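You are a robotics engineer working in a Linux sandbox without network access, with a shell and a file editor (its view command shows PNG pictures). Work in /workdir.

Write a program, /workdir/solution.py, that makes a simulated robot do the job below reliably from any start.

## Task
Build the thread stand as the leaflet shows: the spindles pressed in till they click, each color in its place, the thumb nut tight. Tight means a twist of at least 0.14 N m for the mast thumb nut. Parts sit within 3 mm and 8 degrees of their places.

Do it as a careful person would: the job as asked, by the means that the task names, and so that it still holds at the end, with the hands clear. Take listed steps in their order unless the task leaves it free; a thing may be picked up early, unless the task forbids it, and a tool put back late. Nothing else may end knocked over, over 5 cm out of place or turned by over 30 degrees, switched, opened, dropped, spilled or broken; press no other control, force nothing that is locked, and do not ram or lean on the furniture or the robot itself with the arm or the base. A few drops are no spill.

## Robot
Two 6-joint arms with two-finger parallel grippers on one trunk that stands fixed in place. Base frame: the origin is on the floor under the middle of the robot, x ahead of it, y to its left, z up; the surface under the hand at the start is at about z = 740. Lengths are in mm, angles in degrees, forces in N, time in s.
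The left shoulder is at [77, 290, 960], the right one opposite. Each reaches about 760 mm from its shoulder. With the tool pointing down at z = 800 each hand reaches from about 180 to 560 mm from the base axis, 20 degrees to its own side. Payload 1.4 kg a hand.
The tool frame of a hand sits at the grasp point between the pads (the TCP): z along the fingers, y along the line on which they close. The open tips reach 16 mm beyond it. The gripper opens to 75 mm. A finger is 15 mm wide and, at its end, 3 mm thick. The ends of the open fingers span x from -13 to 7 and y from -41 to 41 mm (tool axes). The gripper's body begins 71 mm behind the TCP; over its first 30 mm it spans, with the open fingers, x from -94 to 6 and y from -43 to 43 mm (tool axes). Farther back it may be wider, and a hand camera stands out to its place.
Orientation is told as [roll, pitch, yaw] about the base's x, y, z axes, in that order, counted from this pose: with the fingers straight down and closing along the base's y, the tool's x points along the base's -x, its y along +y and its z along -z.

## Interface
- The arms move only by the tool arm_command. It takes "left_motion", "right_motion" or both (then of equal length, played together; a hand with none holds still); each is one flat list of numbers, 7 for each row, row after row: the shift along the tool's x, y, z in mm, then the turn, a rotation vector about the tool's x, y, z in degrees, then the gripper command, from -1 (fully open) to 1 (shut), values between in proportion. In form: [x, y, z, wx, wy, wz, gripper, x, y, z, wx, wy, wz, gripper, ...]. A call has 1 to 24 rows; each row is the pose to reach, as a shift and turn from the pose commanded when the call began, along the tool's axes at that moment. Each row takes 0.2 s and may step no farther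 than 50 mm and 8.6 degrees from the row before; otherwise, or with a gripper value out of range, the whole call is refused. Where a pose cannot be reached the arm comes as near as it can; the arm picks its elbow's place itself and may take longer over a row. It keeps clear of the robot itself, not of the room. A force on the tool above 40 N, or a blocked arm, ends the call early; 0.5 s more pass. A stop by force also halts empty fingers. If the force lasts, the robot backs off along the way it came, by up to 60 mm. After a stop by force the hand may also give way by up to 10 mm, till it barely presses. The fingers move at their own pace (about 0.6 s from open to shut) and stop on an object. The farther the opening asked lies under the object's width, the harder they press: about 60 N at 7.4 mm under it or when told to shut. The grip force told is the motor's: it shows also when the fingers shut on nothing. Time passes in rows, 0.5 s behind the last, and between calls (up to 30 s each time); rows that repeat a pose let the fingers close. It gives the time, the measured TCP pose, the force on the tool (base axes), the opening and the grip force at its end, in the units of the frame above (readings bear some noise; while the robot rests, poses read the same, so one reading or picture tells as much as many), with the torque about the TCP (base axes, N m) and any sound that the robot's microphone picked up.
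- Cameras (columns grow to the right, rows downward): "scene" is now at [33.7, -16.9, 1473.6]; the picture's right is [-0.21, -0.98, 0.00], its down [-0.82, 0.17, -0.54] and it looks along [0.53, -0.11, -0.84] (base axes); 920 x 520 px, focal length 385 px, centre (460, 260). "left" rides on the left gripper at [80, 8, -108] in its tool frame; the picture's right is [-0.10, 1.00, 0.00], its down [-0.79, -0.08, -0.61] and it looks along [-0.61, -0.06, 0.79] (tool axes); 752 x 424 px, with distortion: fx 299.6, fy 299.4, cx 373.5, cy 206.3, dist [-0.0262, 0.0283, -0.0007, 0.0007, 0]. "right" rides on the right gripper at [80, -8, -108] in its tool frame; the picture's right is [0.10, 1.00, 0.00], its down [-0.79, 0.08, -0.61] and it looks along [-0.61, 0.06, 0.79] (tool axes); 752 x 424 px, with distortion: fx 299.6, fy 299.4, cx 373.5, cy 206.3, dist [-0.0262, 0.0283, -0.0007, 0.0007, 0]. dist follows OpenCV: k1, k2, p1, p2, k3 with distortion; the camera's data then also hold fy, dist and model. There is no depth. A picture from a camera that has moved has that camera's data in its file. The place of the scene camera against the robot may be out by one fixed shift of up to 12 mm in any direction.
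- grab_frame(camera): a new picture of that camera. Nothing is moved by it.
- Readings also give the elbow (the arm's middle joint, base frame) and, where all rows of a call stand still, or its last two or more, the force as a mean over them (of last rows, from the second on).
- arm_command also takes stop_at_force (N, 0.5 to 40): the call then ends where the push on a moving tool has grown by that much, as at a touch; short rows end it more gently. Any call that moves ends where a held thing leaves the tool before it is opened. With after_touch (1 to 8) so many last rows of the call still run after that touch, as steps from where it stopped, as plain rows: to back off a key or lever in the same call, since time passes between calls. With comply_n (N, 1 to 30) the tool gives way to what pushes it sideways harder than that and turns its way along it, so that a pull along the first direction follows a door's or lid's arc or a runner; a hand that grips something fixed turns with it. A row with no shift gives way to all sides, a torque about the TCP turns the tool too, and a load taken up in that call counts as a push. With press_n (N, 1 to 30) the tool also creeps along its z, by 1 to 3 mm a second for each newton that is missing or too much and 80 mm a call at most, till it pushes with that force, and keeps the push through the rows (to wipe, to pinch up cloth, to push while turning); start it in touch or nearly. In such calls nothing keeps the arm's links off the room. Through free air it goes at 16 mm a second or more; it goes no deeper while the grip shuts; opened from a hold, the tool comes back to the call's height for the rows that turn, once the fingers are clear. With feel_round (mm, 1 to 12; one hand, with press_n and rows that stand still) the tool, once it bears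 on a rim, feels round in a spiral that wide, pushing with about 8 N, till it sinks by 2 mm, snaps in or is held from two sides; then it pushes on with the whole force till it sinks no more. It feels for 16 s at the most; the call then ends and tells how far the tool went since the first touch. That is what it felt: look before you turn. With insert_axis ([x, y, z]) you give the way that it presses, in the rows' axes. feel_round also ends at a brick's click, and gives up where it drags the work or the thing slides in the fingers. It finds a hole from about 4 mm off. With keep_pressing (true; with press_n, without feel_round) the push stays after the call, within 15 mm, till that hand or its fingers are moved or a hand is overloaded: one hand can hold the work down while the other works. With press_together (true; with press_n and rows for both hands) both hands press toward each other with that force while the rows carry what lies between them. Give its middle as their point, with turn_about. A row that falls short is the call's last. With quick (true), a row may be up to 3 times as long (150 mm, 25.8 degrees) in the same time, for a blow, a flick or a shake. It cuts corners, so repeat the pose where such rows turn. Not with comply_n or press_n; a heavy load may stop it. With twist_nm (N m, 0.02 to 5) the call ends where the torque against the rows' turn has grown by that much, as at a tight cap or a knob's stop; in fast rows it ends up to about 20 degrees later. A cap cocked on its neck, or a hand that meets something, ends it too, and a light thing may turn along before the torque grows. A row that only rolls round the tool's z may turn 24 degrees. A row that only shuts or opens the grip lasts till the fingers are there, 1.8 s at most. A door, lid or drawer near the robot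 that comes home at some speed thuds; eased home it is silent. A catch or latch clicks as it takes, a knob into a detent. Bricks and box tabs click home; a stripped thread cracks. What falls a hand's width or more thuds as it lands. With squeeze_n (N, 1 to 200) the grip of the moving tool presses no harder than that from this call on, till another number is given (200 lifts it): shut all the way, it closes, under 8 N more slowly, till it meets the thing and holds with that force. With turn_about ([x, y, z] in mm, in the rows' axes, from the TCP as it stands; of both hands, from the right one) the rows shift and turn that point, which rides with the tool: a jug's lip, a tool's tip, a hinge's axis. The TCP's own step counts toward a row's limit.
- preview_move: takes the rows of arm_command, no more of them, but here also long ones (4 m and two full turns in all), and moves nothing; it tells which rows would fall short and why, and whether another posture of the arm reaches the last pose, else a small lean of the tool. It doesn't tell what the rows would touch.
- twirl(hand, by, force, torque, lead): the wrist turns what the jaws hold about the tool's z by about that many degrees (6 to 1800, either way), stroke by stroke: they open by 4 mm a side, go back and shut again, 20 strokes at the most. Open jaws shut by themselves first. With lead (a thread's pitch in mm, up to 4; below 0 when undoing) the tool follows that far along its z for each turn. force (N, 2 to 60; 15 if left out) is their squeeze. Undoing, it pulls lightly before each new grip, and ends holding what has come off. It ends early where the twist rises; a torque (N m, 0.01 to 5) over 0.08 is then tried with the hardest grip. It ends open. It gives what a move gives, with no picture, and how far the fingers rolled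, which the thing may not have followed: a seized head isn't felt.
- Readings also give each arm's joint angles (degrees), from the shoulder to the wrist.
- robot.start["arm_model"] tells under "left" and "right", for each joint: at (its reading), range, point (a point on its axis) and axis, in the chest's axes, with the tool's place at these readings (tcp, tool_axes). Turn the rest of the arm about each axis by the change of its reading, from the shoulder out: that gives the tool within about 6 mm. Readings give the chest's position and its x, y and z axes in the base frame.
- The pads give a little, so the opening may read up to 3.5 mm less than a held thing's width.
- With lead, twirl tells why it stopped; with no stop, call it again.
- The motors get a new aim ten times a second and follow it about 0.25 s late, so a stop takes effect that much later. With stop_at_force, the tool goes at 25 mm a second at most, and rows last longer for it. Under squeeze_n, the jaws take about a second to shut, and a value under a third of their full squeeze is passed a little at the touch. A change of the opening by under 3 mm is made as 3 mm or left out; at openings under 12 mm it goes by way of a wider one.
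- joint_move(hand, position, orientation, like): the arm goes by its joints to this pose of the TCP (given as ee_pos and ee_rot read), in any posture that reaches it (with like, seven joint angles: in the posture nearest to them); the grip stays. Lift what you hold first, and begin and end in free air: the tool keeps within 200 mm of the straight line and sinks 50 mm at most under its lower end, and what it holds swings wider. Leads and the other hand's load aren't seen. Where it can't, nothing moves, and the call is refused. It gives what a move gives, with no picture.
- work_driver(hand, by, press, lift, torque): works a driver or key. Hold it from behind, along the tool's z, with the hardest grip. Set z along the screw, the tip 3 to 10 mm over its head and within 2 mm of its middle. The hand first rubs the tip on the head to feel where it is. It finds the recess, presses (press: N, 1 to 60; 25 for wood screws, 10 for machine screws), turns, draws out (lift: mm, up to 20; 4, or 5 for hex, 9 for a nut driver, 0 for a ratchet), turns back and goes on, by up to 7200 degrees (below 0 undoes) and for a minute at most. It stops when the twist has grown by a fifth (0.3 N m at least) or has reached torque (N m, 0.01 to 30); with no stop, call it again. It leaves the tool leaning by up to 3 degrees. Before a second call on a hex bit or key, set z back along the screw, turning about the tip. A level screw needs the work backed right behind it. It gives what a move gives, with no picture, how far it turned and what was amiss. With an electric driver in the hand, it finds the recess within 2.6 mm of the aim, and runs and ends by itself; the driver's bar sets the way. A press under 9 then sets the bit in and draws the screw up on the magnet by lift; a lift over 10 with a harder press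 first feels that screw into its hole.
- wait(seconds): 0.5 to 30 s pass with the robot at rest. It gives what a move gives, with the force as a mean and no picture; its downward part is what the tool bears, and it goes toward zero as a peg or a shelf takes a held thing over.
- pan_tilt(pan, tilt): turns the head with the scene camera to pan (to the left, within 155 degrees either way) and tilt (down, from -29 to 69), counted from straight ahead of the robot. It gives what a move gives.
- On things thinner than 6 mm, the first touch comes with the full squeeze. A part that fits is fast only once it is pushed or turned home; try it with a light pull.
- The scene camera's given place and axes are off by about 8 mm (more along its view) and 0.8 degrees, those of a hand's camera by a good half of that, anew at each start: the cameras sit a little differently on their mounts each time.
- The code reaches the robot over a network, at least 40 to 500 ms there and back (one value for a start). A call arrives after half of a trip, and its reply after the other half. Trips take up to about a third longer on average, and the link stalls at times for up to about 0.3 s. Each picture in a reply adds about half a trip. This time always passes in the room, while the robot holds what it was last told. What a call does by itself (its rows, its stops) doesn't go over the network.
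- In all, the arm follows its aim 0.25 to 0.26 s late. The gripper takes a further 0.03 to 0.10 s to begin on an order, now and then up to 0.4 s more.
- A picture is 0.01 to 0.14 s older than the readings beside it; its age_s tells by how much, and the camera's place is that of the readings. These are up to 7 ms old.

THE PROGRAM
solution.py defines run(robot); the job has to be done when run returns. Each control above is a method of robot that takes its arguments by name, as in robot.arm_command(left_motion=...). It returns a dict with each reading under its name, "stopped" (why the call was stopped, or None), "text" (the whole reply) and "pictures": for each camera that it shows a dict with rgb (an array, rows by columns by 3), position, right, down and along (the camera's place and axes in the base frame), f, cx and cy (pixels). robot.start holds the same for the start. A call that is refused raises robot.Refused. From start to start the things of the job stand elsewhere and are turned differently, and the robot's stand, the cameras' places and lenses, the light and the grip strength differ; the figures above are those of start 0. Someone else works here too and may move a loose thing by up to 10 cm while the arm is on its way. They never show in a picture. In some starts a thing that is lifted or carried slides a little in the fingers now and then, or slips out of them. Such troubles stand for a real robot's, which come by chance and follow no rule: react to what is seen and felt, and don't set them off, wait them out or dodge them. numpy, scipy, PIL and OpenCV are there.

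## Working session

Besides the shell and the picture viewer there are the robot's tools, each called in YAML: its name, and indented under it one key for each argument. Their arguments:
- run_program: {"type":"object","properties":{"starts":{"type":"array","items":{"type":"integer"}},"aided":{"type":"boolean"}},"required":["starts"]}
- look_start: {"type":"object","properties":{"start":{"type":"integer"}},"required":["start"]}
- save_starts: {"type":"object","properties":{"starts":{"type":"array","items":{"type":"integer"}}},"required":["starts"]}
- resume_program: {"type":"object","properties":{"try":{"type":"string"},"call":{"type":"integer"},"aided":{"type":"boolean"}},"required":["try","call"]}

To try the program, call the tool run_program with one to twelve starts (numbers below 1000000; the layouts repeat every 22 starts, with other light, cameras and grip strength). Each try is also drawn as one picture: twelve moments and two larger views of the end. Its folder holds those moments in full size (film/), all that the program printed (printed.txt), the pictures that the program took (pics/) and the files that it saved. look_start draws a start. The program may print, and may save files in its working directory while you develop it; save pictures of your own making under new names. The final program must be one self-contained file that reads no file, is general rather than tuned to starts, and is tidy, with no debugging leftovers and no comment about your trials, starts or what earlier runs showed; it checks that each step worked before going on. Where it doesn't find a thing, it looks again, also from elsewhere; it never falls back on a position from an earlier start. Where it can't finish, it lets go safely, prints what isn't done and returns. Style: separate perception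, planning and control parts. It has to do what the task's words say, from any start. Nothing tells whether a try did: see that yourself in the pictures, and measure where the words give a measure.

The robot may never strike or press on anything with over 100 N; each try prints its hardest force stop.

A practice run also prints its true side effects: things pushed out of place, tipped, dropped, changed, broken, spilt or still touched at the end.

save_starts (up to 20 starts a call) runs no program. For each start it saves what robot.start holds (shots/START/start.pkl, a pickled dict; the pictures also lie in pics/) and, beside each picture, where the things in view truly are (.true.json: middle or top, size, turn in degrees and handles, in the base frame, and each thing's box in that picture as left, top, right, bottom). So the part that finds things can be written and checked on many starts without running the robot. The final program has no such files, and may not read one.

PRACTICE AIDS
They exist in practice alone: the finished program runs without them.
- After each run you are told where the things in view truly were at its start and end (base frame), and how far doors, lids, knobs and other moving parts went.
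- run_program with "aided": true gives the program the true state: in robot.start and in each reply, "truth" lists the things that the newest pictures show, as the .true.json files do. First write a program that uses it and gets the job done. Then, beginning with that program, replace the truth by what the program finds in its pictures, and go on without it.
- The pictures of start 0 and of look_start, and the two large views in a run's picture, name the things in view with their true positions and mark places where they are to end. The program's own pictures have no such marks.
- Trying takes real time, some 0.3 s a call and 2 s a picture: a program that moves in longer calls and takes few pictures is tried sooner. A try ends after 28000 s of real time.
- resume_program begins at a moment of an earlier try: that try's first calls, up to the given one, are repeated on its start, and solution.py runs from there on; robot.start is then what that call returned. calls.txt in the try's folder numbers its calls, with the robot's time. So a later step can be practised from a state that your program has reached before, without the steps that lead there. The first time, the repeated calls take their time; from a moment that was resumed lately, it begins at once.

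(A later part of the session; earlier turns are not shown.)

```bash
cd /workdir; ls; wc -l src/* dev/* solution.py; cat solution.py
```

```text
dev
pics
runs
shots
solution.py
src
start0
tab.py
v
      0 src/__pycache__
    136 src/a_geometry.py
     61 src/b_kinematics.py
    130 src/c_shapes.py
    202 src/c_things.py
    212 src/d_fitting.py
    126 src/e_calibration.py
     70 src/f_world.py
    243 src/g_planning.py
    180 src/h_control.py
     74 src/i_sight.py
    195 src/j_handling.py
      0 dev/__pycache__
     58 dev/aided.py
     24 dev/ba0.py
     51 dev/cal.py
    325 dev/cal0.pkl
    470 dev/cal1.pkl
     30 dev/cal2.py
     22 dev/cal3.py
     28 dev/cal4.py
     35 dev/cal5.py
     39 dev/cal6.py
     44 dev/ctl.py
     54 dev/dbg.py
     39 dev/dims.py
     44 dev/dims2.py
     74 dev/fake.py
     31 dev/fingers.py
     10 dev/fr.py
     65 dev/kin.py
     50 dev/lab.py
      3 dev/lg.sh
     18 dev/mont.py
     59 dev/offline.py
      8 dev/st.py
      4 dev/t.py
     48 dev/tracing.py
     16 dev/vis.py
     10 solution.py
   3288 total
import sys;sys.path.insert(0,'/workdir/dev')
from aided import *
def run(robot):
  try:
    link,w=boot(robot);of=lambda k:[p for p in w.parts if p.kind is k];checkpoint(w,link,'boot')
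    install(w,link,of(BOBBIN)[0],Place(BOBBIN_SEAT));checkpoint(w,link,'bobbin')
    m=of(MAST)[0];install(w,link,m,Place(MAST_SEAT));checkpoint(w,link,'mast')
    install(w,link,of(SPINDLE)[0],Place(SPINDLE_SEATS[2]));checkpoint(w,link,'spindle')
  except Exception: log(traceback.format_exc())
  finally: save()wc: src/__pycache__: Is a directory
wc: dev/__pycache__: Is a directory
```

```bash
cd /workdir; cat src/a_geometry.py src/b_kinematics.py src/c_shapes.py
```

```text
import numpy as np
from scipy.spatial.transform import Rotation

# ======================================================================== geometry
# Poses are 4x4 matrices, or arrays of them. Lengths are in mm, angles in degrees.

X, Y, Z = np.eye(3)
DOWN = np.diag([-1.0, 1.0, -1.0])


def turn(vector):
    vector = np.radians(vector)
    return Rotation.from_rotvec(vector.reshape(-1, 3)).as_matrix().reshape(*vector.shape, 3)


def turn_about(axis, angle):
    return turn(np.asarray(angle, float)[..., None] * axis)


def turn_of(R):
    return np.degrees(Rotation.from_matrix(R.reshape(-1, 3, 3)).as_rotvec()).reshape(R.shape[:-1])


def pose(R=np.eye(3), p=(0, 0, 0)):
    p = np.asarray(p, float)
    T = np.zeros((*np.broadcast_shapes(R.shape[:-2], p.shape[:-1]), 4, 4))
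    T[..., :3, :3], T[..., :3, 3], T[..., 3, 3] = R, p, 1
    return T


def at(*p):
    return pose(p=p)


def axes_of(T):
    return T[..., :3, :3]


def place_of(T):
    return T[..., :3, 3]


def axis_of(T):
    return T[..., :3, 2]


def inverse(T):
    R = np.swapaxes(axes_of(T), -1, -2)
    return pose(R, -(R @ T[..., :3, 3:])[..., 0])


def apply(T, points):
    """One pose applied to any array of points, or many poses to one point or one list of points."""
    points = np.asarray(points, float)
    origin = place_of(T)[..., None, :] if T.ndim > 2 and points.ndim > 1 else place_of(T)
    return points @ np.swapaxes(axes_of(T), -1, -2) + origin


def shifted(T, by):
    return pose(axes_of(T), place_of(T) + by)


def pivoted(T, R, pivot):
    return pose(R, pivot - R @ pivot) @ T


def nudged(T, twist):
    """T shifted by twist[:3] and turned about its own origin by twist[3:], in the outer axes."""
    return pose(turn(twist[..., 3:]) @ axes_of(T), place_of(T) + twist[..., :3])


def moved(T, twist, pivot):
    """T turned about the pivot by twist[3:] and shifted by twist[:3]."""
    return shifted(pivoted(T, turn(twist[..., 3:]), pivot), twist[..., :3])


def difference(T, start):
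    """The twist that nudges start into T."""
    rotation = turn_of(axes_of(T) @ np.swapaxes(axes_of(start), -1, -2))
    return np.concatenate([place_of(T) - place_of(start), rotation], -1)


def norm(v):
    return np.linalg.norm(v, axis=-1)


def unit(v):
    v = np.asarray(v, float)
    return v / np.maximum(norm(v)[..., None], 1e-9)


def heading(angle):
    angle = np.radians(angle)
    return np.stack([np.cos(angle), np.sin(angle), 0 * angle], -1)


def bearing(v):
    return np.degrees(np.arctan2(v[..., 1], v[..., 0]))


def wrapped(angle):
    return (angle + 180) % 360 - 180


def angle_between(a, b):
    return np.degrees(np.arccos(np.clip((unit(a) * unit(b)).sum(-1), -1, 1)))


def swing(a, b):
    """The shortest rotation that takes direction a to direction b."""
    axis = np.cross(a, b)
    if norm(axis) < 1e-9:
        axis = np.cross(a, X if abs(unit(a)[0]) < 0.9 else Y)
    return turn(unit(axis) * angle_between(a, b))


def grid(*ranges):
    """All combinations of the values, as one flat array for each range."""
    return [values.ravel() for values in np.meshgrid(*ranges, indexing="ij")]


def steps(reach, step):
    """Values a step apart that cover -reach to reach, 0 among them."""
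    count = int(round(reach / step))
    return step * np.arange(-count, count + 1.0)


def eased(length):
    """Shares of a way that start and end gently and never step by more than 1 / length."""
    count = int(length * np.pi / 2) + 2
    return (1 - np.cos(np.pi * np.arange(1, count + 1) / count)) / 2


def tool_pose(p, azimuth=0.0, tilt=0.0, roll=0.0):
    """The tool at p, its fingers tilted from straight down toward azimuth, then rolled about them."""
    return pose(turn_about(Z, azimuth) @ turn_about(-Y, tilt) @ DOWN @ turn_about(Z, roll), p)
import numpy as np
from a_geometry import *

# ======================================================================== kinematics


class Chain:
    """The joints of one arm in the robot's base frame. side is 1 for the left arm, -1 for the right."""

    LIMITS = np.array([(-148, 173), (-88, 118), (2, 175), (-88, 88), (2, 178), (-118, 118)], float)
    HOME = np.array([0, 0, 90, 90, 90, 0], float)
    UPPER_ARM, FOREARM, WRIST = 264.0, np.hypot(245, 60), 74.0
    STRAIGHT = np.degrees(np.arctan2(60, 245))
    WRIST_IN_TOOL = np.array([-44, 0, -166.3])

    def __init__(self, side):
        self.side = side
        self.points = np.array([(60, 0, 920), (80, 0, 960), (80, 0, 1224), (325, 0, 1284),
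                                (325, 0, 1210), (325, 0, 1210)]) + 300 * side * Y
        self.axes = np.array([-side * Z, Y, Y, Y, side * X, side * Z])
        self.tool = pose(DOWN, (281, 300 * side, 1043.7))

    def forward(self, q):
        """The tool's pose, and a point on each joint's axis with that axis."""
        T = pose(p=np.zeros((*q.shape[:-1], 3)))
        points, axes = [], []
        for j, (point, axis) in enumerate(zip(self.points, self.axes)):
            points.append(apply(T, point))
            axes.append(axes_of(T) @ axis)
            R = turn_about(axis, q[..., j] - self.HOME[j])
            T = T @ pose(R, point - R @ point)
        return T @ self.tool, np.stack(points, -2), np.stack(axes, -2)

    def solve(self, T):
        """The joint angles for these tool poses; out of reach, the elbow's angle falls below its range."""
        wrist = apply(T, self.WRIST_IN_TOOL) - self.points[1] + 20 * X
        azimuth = bearing(wrist)
        M = turn_about(Z, -azimuth) @ axes_of(T) @ DOWN
        lean = np.degrees(np.arcsin(np.clip(-M[..., 1, 2], -1, 1)))
        pitch = np.arctan2(M[..., 0, 2], M[..., 2, 2])
        roll = np.degrees(np.arctan2(M[..., 1, 0], M[..., 1, 1]))
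        out = norm(wrist[..., :2]) - 20 + self.WRIST * np.sin(pitch)
        up = wrist[..., 2] + self.WRIST * np.cos(pitch)
        a, b, span = self.UPPER_ARM, self.FOREARM, np.hypot(out, up)
        bend = np.arccos(np.clip((span ** 2 - a * a - b * b) / (2 * a * b), -1, 1))
        shoulder = 90 - np.degrees(np.arctan2(up, out) + np.arctan2(b * np.sin(bend), a + b * np.cos(bend)))
        elbow = np.degrees(bend) + self.STRAIGHT
        hand = wrapped(np.degrees(pitch) + 180 - shoulder - elbow)
        elbow = np.where(span > a + b, a + b - span, elbow)
        return np.stack([-self.side * azimuth, shoulder, elbow, hand, 90 + self.side * lean, self.side * roll], -1)

    def nearest(self, T):
        """The postures within the joints' limits that come nearest to these tool poses."""
        q = self.solve(T).clip(*self.LIMITS.T)
        q[..., 2] = np.maximum(q[..., 2], self.STRAIGHT + 0.5)
        return q

    def slack(self, q):
        """How many degrees the postures keep from the joints' limits and from a straight elbow."""
        room = np.minimum(q - self.LIMITS[:, 0], self.LIMITS[:, 1] - q).min(-1)
        return np.minimum(room, (q[..., 2] - self.STRAIGHT) / 3)
from functools import cached_property, lru_cache
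import numpy as np
from scipy.spatial import ConvexHull
from a_geometry import *

# ======================================================================== shapes


class Shape:
    """A rigid thing: the edges that show in pictures and the convex solids that fill it."""

    def __init__(self):
        self.lines, self.rims, self.flanks, self.solids, self.corners = [], [], [], [], []

    def hull(self, points):
        points = np.asarray(points, float)
        planes = ConvexHull(points).equations
        self.solids.append(planes[np.unique(planes.round(3), axis=0, return_index=True)[1]])
        self.corners.append(points)
        return self

    def block(self, xs, ys, zs, frame=np.eye(4)):
        return self.hull(apply(frame, np.transpose(grid(xs, ys, zs))))

    def rod(self, a, b, radius):
        frame = pose(swing(Z, np.subtract(b, a)), a)
        return self.hull(apply(frame, [radius * heading(angle) + z * Z for z in (0, norm(np.subtract(b, a)))
                                       for angle in range(0, 360, 45)]))

    def outline(self, points, closed=True):
        points = np.asarray(points, float)
        self.lines += list(zip(points, np.roll(points, -1, 0)))[:None if closed else -1]
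        return self

    def rectangle(self, xs, ys, z):
        return self.outline([(xs[i], ys[j], z) for i, j in ((0, 0), (0, 1), (1, 1), (1, 0))])

    def box(self, xs, ys, zs, foot=True):
        for z in zs[0 if foot else 1:]:
            self.rectangle(xs, ys, z)
        for x, y in zip(*grid(xs, ys)):
            self.outline([(x, y, z) for z in zs], closed=False)
        return self.block(xs, ys, zs)

    def rim(self, radius, z, centre=(0, 0)):
        self.rims.append((np.array([*centre, z], float), radius))
        return self

    def frustum(self, low, high, centre=(0, 0), rims=(True, True)):
        """A round solid about z between two (radius, z) sections."""
        for section, shows in zip((low, high), rims):
            if shows:
                self.rim(*section, centre)
        self.flanks.append((np.array([*centre, 0.0]), low, high))
        return self.hull([r * heading(a) + (*centre, z) for r, z in (low, high) for a in range(0, 360, 24)])

    def edges(self, eye, spacing):
        """Points on the edges and on the outline as seen from eye, and their directions."""
        lines = list(self.lines)
        for centre, (r0, z0), (r1, z1) in self.flanks:
            sight = eye - centre
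            reach = (r0 + (r1 - r0) * (sight[2] - z0) / (z1 - z0)) / max(norm(sight[:2]), 1e-6)
            if abs(reach) < 1:
                for out in heading(bearing(sight) + np.degrees(np.arccos(reach)) * np.array([-1, 1])):
                    lines.append((centre + r0 * out + z0 * Z, centre + r1 * out + z1 * Z))
        points, directions = [np.zeros((0, 3))], [np.zeros((0, 3))]
        for a, b in lines:
            length = norm(b - a)
            count = int(np.clip(length / spacing, 1, 24 + length / 8))
            points.append(a + np.outer((np.arange(count) + 1) / (count + 1), b - a))
            directions.append(np.tile((b - a) / length, (count, 1)))
        for centre, radius in self.rims:
            angles = np.linspace(0, 360, int(np.clip(6.3 * radius / spacing, 10, 60)), endpoint=False)
            points.append(centre + radius * heading(angles))
            directions.append(heading(angles + 90))
        return np.concatenate(points), np.concatenate(directions)

    def hides(self, eye, points, margin=-0.5):
        """Which of the points lie behind a solid, grown by margin, as seen from eye."""
        hidden = np.zeros(len(points), bool)
        for planes in self.solids:
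            outside = planes[:, :3] @ eye + planes[:, 3] - margin
            rate = (points - eye) @ planes[:, :3].T
            reach = -outside / np.where(np.abs(rate) < 1e-9, 1e-9, rate)
            enter = np.where(rate < 0, reach, 0).max(1)
            hidden |= enter < np.where(rate >= 0, reach, 1).min(1).clip(max=1)
        return hidden

    @cached_property
    def samples(self):
        """The solids' corners, and points between them on the surface."""
        between_corners = []
        for corners in self.corners:
            for face in ConvexHull(corners).simplices:
                for a, b in zip(corners[face], corners[np.roll(face, 1)]):
                    between_corners.append(np.linspace(a, b, min(int(norm(b - a) / 9) + 2, 60)))
        points = np.concatenate(between_corners)
        return np.concatenate([*self.corners, points[np.unique((points / 11).round(), axis=0, return_index=True)[1]]])

    @cached_property
    def bounds(self):
        return self.samples.min(0), self.samples.max(0)

    @cached_property
    def middle(self):
        return np.mean(self.bounds, 0)

    @cached_property
    def radius(self):
        return norm(self.samples - self.middle).max()

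    def distance(self, points):
        """About how far the points lie outside, never too much."""
        columns = points.reshape(-1, 3).T
        outside = [(planes[:, :3] @ columns + planes[:, 3:]).max(0) for planes in self.solids]
        return np.min(outside, 0).reshape(points.shape[:-1])

    def gaps(self, poses, other, where, enough=25.0):
        """The room between this shape at each of the poses and the other shape, up to enough."""
        relative = inverse(where) @ poses
        gaps = np.full(len(poses), enough)
        near = np.flatnonzero(other.distance(apply(relative, self.middle)) < self.radius + enough)
        for a, b, T in ((self, other, relative[near]), (other, self, inverse(relative[near]))):
            within = b.distance(apply(T, a.middle)) < a.radius + enough
            samples = np.c_[a.samples, np.ones(len(a.samples))].T.astype(np.float32)
            x, y, z = (T[within, i].astype(np.float32) @ samples for i in range(3))
            low, high = np.float32(b.bounds[0] - enough), np.float32(b.bounds[1] + enough)
            close = (x > low[0]) & (x < high[0]) & (y > low[1]) & (y < high[1]) & (z > low[2]) & (z < high[2])
            np.minimum.at(gaps, near[within][close.nonzero()[0]], b.distance(np.c_[x[close], y[close], z[close]]))
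        return gaps
```

```bash
cd /workdir; cat src/c_things.py src/d_fitting.py
```

```text
from functools import lru_cache
import numpy as np
from a_geometry import *
from c_shapes import *

# ======================================================================== the gripper and the kit

FULL_OPENING = 75.0


def camera_mount(side):
    along, right = unit([-0.6093, -0.06 * side, 0.7906]), unit([-0.0977 * side, 0.9952, 0])
    down = unit(np.cross(along, right))
    return pose(np.c_[np.cross(down, along), down, along], (81.2, 7.3 * side, -107.9))


def finger_outline(opening):
    """The edges of the fingers that the hand's camera sees clearly, in the tool's frame."""
    corners = np.array([(8.4, 22.3, -48), (7.3, 7.8, -10.7), (7.6, 2.85, 15.8), (7.6, 0, 15.8), (-6, 0, 14.8),
                        (-43.6, 1.8, -30)]) + opening / 2 * Y
    return Shape().outline(corners, closed=False).outline(corners * (1, -1, 1), closed=False)


@lru_cache(None)
def gripper_shape(opening):
    """The fingers and the gripper's body, in the tool's frame."""
    sections = [((-6, 7.5), 3, 15.7), ((-27.5, 7.5), 8, -10.5), ((-64, 8.5), 25, -54)]
    shape = Shape()
    for side in (-1, 1):
        for pair in zip(sections, sections[1:]):
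            shape.hull([(x, side * (opening / 2 + y), z) for xs, thick, z in pair for x in xs for y in (0, thick)])
    shape.block((-94, 9), (-opening / 2 - 26, opening / 2 + 26), (-75, -54))
    return shape.block((-94, 9), (-46, 46), (-100, -66))


@lru_cache(None)
def hand_shape(side, opening):
    """All that moves with the tool and may hit things, with some room to spare round the camera and the wrist."""
    shape, mount = Shape(), camera_mount(side)
    for corners in gripper_shape(opening).corners:
        shape.hull(corners)
    shape.block((-12, 12), (-12, 12), (-26, -1), mount).rod((-20, 0, -135), apply(mount, -14 * Z), 8)
    return shape.rod((-44, 0, -100), (-44, 0, -140), 40).rod((-44, 0, -135), (-44, 0, -200), 88)


# The world's frame lies on the parts board, under the middle of the base as it is laid out;
# x points away from the robot. The base's own frame starts out the same.
TABLE = -11.0
BOARD_X, BOARD_Y = (-76.3, 183.0), (-359.7, 359.7)
RACK_SEATS = [at(-31.5, y, 16.0) for y in (168.0, 210.0, 252.0)]
MAST_ON_BEARERS = pose(turn_about(X, 90), (133.5, 290.5, 14.0))
BAR_ON_BEARERS = at(153.0, -200.0, 8.0)

SPINDLE_SEATS = [at(-25.5, y, 18.0) for y in (75.0, 0.0, -75.0)]
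BOBBIN_SEAT, PIN_TOP = at(38.5, -80.0, 22.0), 39.5
MAST_SEAT, SOCKET_TOP = at(38.5, 0.0, 10.0), 40.0
SPINDLE_FOOT, SPINDLE_TOP, COLLAR, FLANGE = -14.0, 74.0, 4.0, 4.0
MAST_SHOULDER, TENON_TOP, STUD_TOP, BAR_THICKNESS = 191.0, 198.0, 211.0, 8.0


def base_shape():
    shape = Shape().box((-56.5, 18.2), (-109.8, 109.8), (2.7, 18)).box((18.2, 56), (-109.8, 109.8), (2.7, 9.7))
    for seat in SPINDLE_SEATS:
        shape.rim(4.25, 18, seat[:2, 3])
    shape.box((25.6, 51.4), (-12.9, 12.9), (9.7, SOCKET_TOP)).rectangle((32.1, 44.9), (-6.4, 6.4), SOCKET_TOP)
    pin = BOBBIN_SEAT[:2, 3]
    return shape.frustum((7.8, 9.7), (7.8, 22), pin).frustum((2.65, 22), (2.65, PIN_TOP), pin)


def bar_shape():
    shape = Shape().box((-9, 9), (-88, 88), (0, BAR_THICKNESS)).rectangle((-4.35, 4.35), (-4.35, 4.35), BAR_THICKNESS)
    for root, eye in ((75, 75), (-12, 0), (-75, -75)):
        shape.rod((-9, root, 4), (-59, eye, 4), 1.3).rod((-64, eye, 2.8), (-64, eye, 5.2), 6.2)
        shape.rim(6, 4.5, (-64, eye)).rim(4, 4.5, (-64, eye))
    return shape


BASE = base_shape()
BOARD = Shape().box(BOARD_X, BOARD_Y, (TABLE, -0.2), foot=False).box((-43.4, -19.4), (150.2, 270.1), (0, 15.8))
RACK = Shape().block((-43.4, -19.4), (150.2, 270.1), (0, 15.8))
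BEARERS = Shape()
for bearer_xs, bearer_y in (((118, 149), 245), ((118, 149), 135), ((125, 168), -155), ((125, 168), -245)):
    BEARERS.block(bearer_xs, (bearer_y - 3.5, bearer_y + 3.5), (0, 8))
TABLE_TOP = Shape().block((-900, 900), (-1200, 1200), (TABLE - 100, TABLE))


def support_level(point):
    on_board = BOARD_X[0] < point[0] < BOARD_X[1] and BOARD_Y[0] < point[1] < BOARD_Y[1]
    return 0.0 if on_board else TABLE


class Grip:
    """A way to hold a part: the point on it that lies depth beyond the TCP, and the tool's angles in the part's frame.

    With a twist, the part turns till it lies flat on the pads. A makeshift grip only serves to move it to a handier place.
    """

    def __init__(self, point, width, depth, tilt, lean=0.0, azimuth=0.0, twist=0.0, cost=0.0, makeshift=False):
        R = turn_about(Z, azimuth) @ turn_about(X, lean) @ turn_about(-Y, tilt) @ DOWN
        self.holding = pose(R, point) @ at(0, 0, -depth)
        self.closing = pose(turn_about(Z, twist)) @ self.holding
        self.width, self.cost, self.makeshift = width, cost, makeshift


def over_tips(height, depth, tilt):
    """The point on a part's axis at which a grip keeps the fingertips at this height."""
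    return Z * (height + (15.7 - depth) * abs(np.cos(np.radians(tilt))) + 7.5 * abs(np.sin(np.radians(tilt))))


def tilt_cost(tilt, best=35):
    return ((tilt - best) / 25) ** 2 if 0 <= tilt <= 70 else 4.0


class Kind:
    """A sort of part.

    play is the room that the open fingers leave it on each side. rests maps the tilts at which it may be set down to
    the tilts at which it then lies. symmetry counts the turns about its axis that leave it the same.
    """

    def __init__(self, name, shape, grips, squeeze, play, rests, symmetry=36):
        self.name, self.shape, self.grips, self.squeeze, self.play, self.rests = name, shape, grips, squeeze, play, rests
        self.sound = np.array([not grip.makeshift for grip in grips])
        self.round = symmetry > 4
        self.turns = pose(turn_about(Z, np.arange(symmetry) * 360 / symmetry))

    def like(self, goal, T):
        """Of the poses in which such a part looks as it does at goal, the one nearest to T."""
        if self.round:
            return pose(swing(axis_of(T), axis_of(goal)) @ axes_of(T), place_of(goal))
        goals = goal @ self.turns
        return goals[norm(difference(goals, T)[:, 3:]).argmin()]

    def resting(self, point, tilt, azimuth):
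        """The pose of such a part on a level support at point."""
        R = turn_about(Z, azimuth) @ turn_about(Y, tilt)
        lowest = (self.shape.samples @ R.T)[:, 2].min()
        return pose(R, np.array(point, float) - (R @ self.shape.middle) * (1, 1, 0) - lowest * Z)


LOW_TILTS, ALL_TILTS = range(0, 66, 5), range(-170, 181, 10)
STEEP_TILTS = [tilt for tilt in ALL_TILTS if tilt not in LOW_TILTS]

BOBBIN = Kind(
    "bobbin",
    Shape().frustum((10.25, 0), (10.25, 1)).frustum((9.8, 1), (9.8, 10.6), rims=(False, False))
    .frustum((10.25, 10.6), (10.25, 11.6)).rim(3.1, 0).rim(3.1, 11.6),
    [Grip(over_tips(1, 11, tilt), 20.5, 11, tilt, cost=tilt_cost(tilt, 25)) for tilt in LOW_TILTS]
    + [Grip(5.8 * Z, 20.5, 9, tilt, cost=4) for tilt in ALL_TILTS],
    squeeze=20, play=7, rests={0: 0, 25: 0, 90: 90})
NUT = Kind(
    "thumb nut",
    Shape().frustum((7, 0), (7, 5)).frustum((14.4, 5), (14.4, 14), rims=(True, False))
    .frustum((14.4, 14), (13.6, 15), rims=(False, True)).rim(3.9, 15).rim(3.9, 0),
    [Grip(over_tips(2, 10, tilt), 28, 10, tilt, cost=tilt_cost(tilt)) for tilt in LOW_TILTS]
    + [Grip(10 * Z, 28, depth, tilt, cost=4, makeshift=True) for tilt in ALL_TILTS for depth in (6, 12.5)],
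    squeeze=25, play=7, rests={0: 0, 20: 0, 90: 90})
HOLDER = Kind(
    "cone holder",
    Shape().frustum((21, 0), (21, FLANGE)).frustum((11.25, FLANGE), (9.85, 26.3), rims=(True, False))
    .frustum((9.85, 26.3), (8.5, 28.6), rims=(False, True)).rim(5.1, 28.6).rim(5.1, 0),
    [Grip(over_tips(height, depth, tilt), 21, depth, tilt, cost=tilt_cost(tilt) + cost)
     for tilt in LOW_TILTS for height, depth, cost in ((7, 6, 0), (13, 10, 2))]
    + [Grip(19 * Z, 21, 8, tilt, cost=3, makeshift=True) for tilt in ALL_TILTS]
    + [Grip(height * Z, 21, depth, tilt, lean, cost=(abs(lean) / 25) ** 2 + depth / 2, makeshift=True)
       for tilt in range(20, 90, 3) for lean in (-45, -35, -20, 0, 20, 35, 45) for height, depth in ((21, 9), (23, 13))],
    squeeze=20, play=6, rests={0: 0, 28: 0, 115: 115})
CONE = Kind(
    "cone",
    Shape().frustum((22.1, 4.3), (16.6, 54), rims=(True, False)).frustum((16.6, 54), (15, 57), rims=(False, True))
    .frustum((9.7, 57), (9.7, 62)).rim(7.3, 62).frustum((14.5, 0), (14.5, 4.3), rims=(True, False)).rim(12, 0),
    [Grip(height * Z, 45 - 0.22 * height, 4, tilt, cost=tilt_cost(tilt)) for tilt in [*LOW_TILTS, *STEEP_TILTS]
     for height in (30, 40)],
    squeeze=25, play=8, rests={0: 0, 96.3: 96.3})
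SPINDLE = Kind(
    "spindle",
    Shape().frustum((4, -12.7), (4, 0)).frustum((8, 0), (8, COLLAR)).frustum((4, COLLAR), (4, 72), rims=(True, False))
    .frustum((4, 72), (2.2, SPINDLE_TOP), rims=(False, True)),
    [Grip(height * Z, 8, 4, tilt, cost=tilt_cost(tilt) + cost) for tilt in range(15, 66, 5)
     for height, cost in ((38, 0), (52, 0.5))]
    + [Grip(30 * Z, 8, 12.5, tilt, cost=4, makeshift=True) for tilt in ALL_TILTS],
    squeeze=60, play=8, rests={93: 93})
MAST = Kind(
    "mast",
    Shape().box((-6, 6), (-6, 6), (1, MAST_SHOULDER)).box((-4, 4), (-4, 4), (MAST_SHOULDER, TENON_TOP))
    .frustum((2.9, TENON_TOP), (2.9, STUD_TOP)),
    [Grip(height * Z, 12, depth, tilt, twist=twist,
          cost=((tilt - 60) / 40) ** 2 + (twist / 25) ** 2 + abs(height - 95) / 40 + (depth - 5) / 8)
     for tilt in range(50, 131, 10) for height in (75, 95, 112, 130) for depth in (5, 10)
     for twist in (-36, -30, -24, -12, 0, 12, 24, 30, 36)],
    squeeze=60, play=9, rests={90: 90}, symmetry=4)
BAR = Kind(
    "guide bar",
    bar_shape(),
    [Grip((-24, -8.4, 4), 2.5, depth, tilt, lean, azimuth=-13.5, cost=tilt_cost(tilt, 40) + (lean / 30) ** 2 + cost)
     for tilt in LOW_TILTS for lean in steps(40, 10) for depth, cost in ((8, 0), (13, 3))],
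    squeeze=50, play=8, rests={0: 0}, symmetry=1)

# How far above its seat a part first meets what it goes into or onto.
ENTRY = {BOBBIN: PIN_TOP - BOBBIN_SEAT[2, 3], MAST: SOCKET_TOP - MAST_SEAT[2, 3], SPINDLE: -SPINDLE_FOOT,
         HOLDER: SPINDLE_TOP - COLLAR, CONE: SPINDLE_TOP - COLLAR - FLANGE, BAR: STUD_TOP - MAST_SHOULDER,
         NUT: STUD_TOP - MAST_SHOULDER - BAR_THICKNESS}
import cv2
import numpy as np
from scipy.linalg import block_diag
from a_geometry import *

# ======================================================================== perception: pictures and shape fitting


class View:
    """A picture, the pose of its camera, and what is known to stand in front of the things."""

    def __init__(self, picture):
        self.rgb = picture["rgb"].astype(np.float32)
        self.light = cv2.GaussianBlur(self.rgb ** 2 / 160, (0, 0), 0.7)
        self.focal = np.array([picture["f"], picture.get("fy", picture["f"])])
        self.centre = np.array([picture["cx"], picture["cy"]]) - 0.5
        self.distortion = picture.get("dist", np.zeros(5))
        axes = np.c_[picture["right"], picture["down"], picture["along"]]
        self.camera = pose(turn(turn_of(axes)), picture["position"])
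        self.blocked = np.zeros(self.rgb.shape[:2], np.uint8)
        self.occluders, self._edge_maps = [], None

    @property
    def eye(self):
        return self.camera[:3, 3]

    def _distorted(self, xy):
        k1, k2, p1, p2, k3 = self.distortion
        x, y = xy[..., 0], xy[..., 1]
        r2 = np.minimum(x * x + y * y, 4)
        gain = 1 + r2 * (k1 + r2 * (k2 + r2 * k3))
        return np.stack([x * gain + 2 * p1 * x * y + p2 * (r2 + 2 * x * x),
                         y * gain + 2 * p2 * x * y + p1 * (r2 + 2 * y * y)], -1)

    def local(self, points):
        return (np.asarray(points, float) - self.eye) @ self.camera[:3, :3]

    def project(self, points):
        p = self.local(points)
        return self.centre + self.focal * self._distorted((p[..., :2] / np.maximum(p[..., 2:], 1)).clip(-20, 20))

    def ray(self, pixels):
        seen = (np.asarray(pixels, float) - self.centre) / self.focal
        xy = seen
        for _ in range(6):
            xy = xy + seen - self._distorted(xy)
        return unit(np.concatenate([xy, np.ones_like(xy[..., :1])], -1)) @ self.camera[:3, :3].T

    def on_level(self, pixels, z):
        ray = self.ray(pixels)
        return self.eye + ray * ((z - self.eye[2]) / np.minimum(ray[..., 2:], -1e-3))

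    def scale(self, point):
        """Pixels per mm at this point."""
        return self.focal[0] / max(self.local(point)[2], 20)

    def silhouette(self, shape, T, grow=0):
        mask = np.zeros_like(self.blocked)
        for corners in shape.corners:
            points = apply(T, corners)
            if (self.local(points)[:, 2] > 10).all():
                cv2.fillConvexPoly(mask, cv2.convexHull(np.rint(self.project(points)).astype(np.int32)), 1)
        return cv2.dilate(mask, np.ones((2 * grow + 1,) * 2, np.uint8))

    def is_free(self, pixels):
        height, width = self.blocked.shape
        u, v = np.rint(pixels).astype(int).T
        inside = (u > 2) & (v > 2) & (u < width - 3) & (v < height - 3)
        return inside & (self.blocked[v.clip(0, height - 1), u.clip(0, width - 1)] == 0)

    def colours(self, pixels):
        pixels = np.asarray(pixels, np.float32)
        grid = pixels.reshape(len(pixels), -1, 2)
        values = cv2.remap(self.light, grid, None, cv2.INTER_LINEAR, borderMode=cv2.BORDER_REPLICATE)
        return values.reshape(*pixels.shape[:-1], 3)

    def edge_maps(self):
        """For eight directions, how clear an edge runs across that direction near each pixel (0 to 1)."""
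        if self._edge_maps is None:
            image = np.log(cv2.GaussianBlur(self.rgb, (0, 0), 1.0) + 40)
            du, dv = (cv2.Sobel(image, cv2.CV_32F, i, 1 - i, scale=1 / 8) for i in (1, 0))
            uu, uv, vv = (du * du).sum(2), (du * dv).sum(2), (dv * dv).sum(2)
            maps = []
            for angle in np.arange(8) * np.pi / 8:
                c, s = np.float32(np.cos(angle)), np.float32(np.sin(angle))
                across = c * c * uu + 2 * c * s * uv + s * s * vv
                clear = np.maximum(4 * across - 3 * (uu + vv), 0) / (uu + vv + 0.05 ** 2)
                maps.append(cv2.GaussianBlur(clear, (0, 0), 1.0))
            self._edge_maps = np.array(maps)
        return self._edge_maps


def visible_edges(view, shape, T, others=(), gap=3.0):
    """Edge points of the shape at T that show in the view: their places, pixels and pixel normals."""
    eye = apply(inverse(T), view.eye)
    points, directions = shape.edges(eye, gap / view.scale(T[:3, 3]))
    world = apply(T, points)
    pixels = view.project(world)
    keep = view.is_free(pixels) & (view.local(world)[:, 2] > 20)
    keep[keep] = ~shape.hides(eye, points[keep])
    for other, where in [*others, *view.occluders]:
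        to_other = inverse(where)
        keep[keep] = ~other.hides(apply(to_other, view.eye), apply(to_other, world[keep]), margin=0.3)
    along = unit(view.project(world[keep] + 0.1 * directions[keep] @ T[:3, :3].T) - pixels[keep])
    return world[keep], pixels[keep], along[:, ::-1] * (-1, 1)


def edge_candidates(view, pixels, normals, reach, count=4):
    """The clearest edges along each normal: their offsets in pixels and their clearness (0 to 1)."""
    offsets = np.arange(-reach - 1, reach + 1.1, 0.5)
    line = pixels[:, None] + offsets[None, :, None] * normals[:, None]
    aside = normals[:, None, ::-1] * (-1.2, 1.2)
    left, middle, right = (view.colours(line + k * aside) for k in (-1, 0, 1))
    profile = (left + middle + right) / 3
    slope = np.linalg.norm(profile[:, 2:] - profile[:, :-2], axis=2)
    sideways = np.linalg.norm(right - left, axis=2)[:, 1:-1] / 2.4
    contrast = np.maximum(slope - sideways, 0) / (profile[:, 1:-1].mean(2) + 15)
    before, here, after = slope[:, :-2], slope[:, 1:-1], slope[:, 2:]
    clear = (contrast ** 2 / (contrast ** 2 + 0.09 ** 2))[:, 1:-1] * ((here > before) & (here >= after))
    exact = offsets[2:-2] + 0.25 * ((after - before) / np.maximum(2 * here - before - after, 1e-6)).clip(-1, 1)
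    best = np.argsort(-clear, axis=1)[:, :count]
    return np.take_along_axis(exact, best, 1), np.take_along_axis(clear, best, 1)


def pixel_rates(view, points, normals, pivot):
    """How far the points move along their normals, in pixels, for each part of a twist about the pivot."""
    p = view.local(points)
    n = normals * view.focal / p[:, 2:]
    rate = np.c_[n, -(n * p[:, :2]).sum(1) / p[:, 2]] @ view.camera[:3, :3].T
    return np.c_[rate, np.radians(np.cross(points - pivot, rate))]


def best_shift(view, pixels, normals, reach, stride=1):
    """The shift of the picture points that lays them best on edges, and the mean clearness there."""
    maps = view.edge_maps()
    steps = np.arange(-reach, reach + 1, stride)
    bins = np.rint(np.arctan2(normals[:, 1], normals[:, 0]) * 8 / np.pi).astype(int) % 8
    u, v = np.rint(pixels).astype(int).T
    u = (u[:, None, None] + steps[None, None]).clip(0, maps.shape[2] - 1)
    v = (v[:, None, None] + steps[None, :, None]).clip(0, maps.shape[1] - 1)
    score = (maps[bins[:, None, None], v, u] * (view.blocked[v, u] == 0)).mean(0)
    row, column = np.unravel_index(score.argmax(), score.shape)
    return np.array([steps[column], steps[row]], float), float(score.max())


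def best_starts(view, bodies, twists, pivot, reach, stride=1, others=(), gap=3.0):
    """The twists of the bodies, each slid across the line of sight to where the edges match best; the best first."""
    scored = []
    for twist in twists:
        placed = [(shape, moved(T, twist, pivot)) for shape, T in bodies]
        edges = [visible_edges(view, *body, [*others, *placed[:i], *placed[i + 1:]], gap) for i, body in enumerate(placed)]
        points, pixels, normals = map(np.concatenate, zip(*edges))
        if len(points) > 8:
            shift, score = best_shift(view, pixels, normals, reach, stride)
            middle = view.ray(np.median(pixels, 0) + [(0, 0), shift]) * np.median(norm(points - view.eye))
            scored.append((score, twist + np.r_[middle[1] - middle[0], 0, 0, 0]))
    return [twist for _, twist in sorted(scored, key=lambda pair: -pair[0])] or [np.zeros(6)]


def certainty(shift, angle, axes=np.eye(3)):
    """The information matrix of a twist known within these spreads (numbers, or triples along the axes)."""
    return block_diag(*(axes / np.square(spread) @ axes.T for spread in (shift, angle)))


class Fit:
    """Fitted numbers, with the pictures' evidence on them and, for each body, its pose and the share of edges found."""

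    def __init__(self, values, evidence, poses, supports, counts):
        self.values, self.evidence, self.poses, self.supports, self.counts = values, evidence, poses, supports, counts
        self.T, self.count = poses[0], sum(counts)
        self.support = np.dot(supports, counts) / max(self.count, 1)


def fit_bodies(views, bodies, pivot, values, prior, others=(), blurs=(4, 2, 1, 0.6), gap=3.0):
    """Changes the values till the bodies' edges lie on those in the views; the prior holds them near 0.

    A body is a shape, its pose when the values are 0, and the matrix that makes its twist about the pivot of them.
    """
    for blur in blurs:
        placed = [(shape, moved(T, basis @ values, pivot)) for shape, T, basis in bodies]
        rates, offsets, clear, owners = [np.zeros((0, len(values)))], [np.zeros((0, 4))], [np.zeros((0, 4))], []
        for view in views:
            for i, (shape, T) in enumerate(placed):
                points, pixels, normals = visible_edges(view, shape, T, [*others, *placed[:i], *placed[i + 1:]], gap)
                if len(points):
                    found = edge_candidates(view, pixels, normals, int(2.5 * blur + 1.5))
                    basis = bodies[i][2]
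                    rates.append(pixel_rates(view, points, normals, pivot + basis[:3] @ values) @ basis)
                    offsets.append(found[0])
                    clear.append(found[1])
                    owners += [i] * len(points)
        rates, offsets, clear = map(np.concatenate, (rates, offsets, clear))
        change = np.zeros(len(values))
        for _ in range(5):
            miss = offsets - (rates @ change)[:, None]
            likely = clear * np.exp(-0.5 * (miss / blur) ** 2)
            share = likely / (likely.sum(1, keepdims=True) + 0.15)
            weighted = rates.T * share.sum(1) / (blur ** 2 * (1 + len(rates) / 150))
            evidence = weighted @ rates
            wanted = (share * offsets).sum(1) / (share.sum(1) + 1e-9)
            change = np.linalg.solve(evidence + prior, weighted @ wanted - prior @ values)
        values = values + change
    found = (clear * np.exp(-0.5 * (miss / 0.8) ** 2)).max(1)
    owners = np.array(owners, int)
    counts = np.bincount(owners, minlength=len(bodies))
    supports = np.bincount(owners, found, len(bodies)) / np.maximum(counts, 1)
    return Fit(values, evidence, [moved(T, basis @ values, pivot) for _, T, basis in bodies], supports, counts)


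def fit_shape(views, shape, T, pivot, prior, start=np.zeros(6), others=(), blurs=(4, 2, 1, 0.6), gap=3.0):
    """Fits one shape, from the twist start on; the prior holds it near T."""
    return fit_bodies(views, [(shape, T, np.eye(6))], pivot, start, prior, others, blurs, gap)
```

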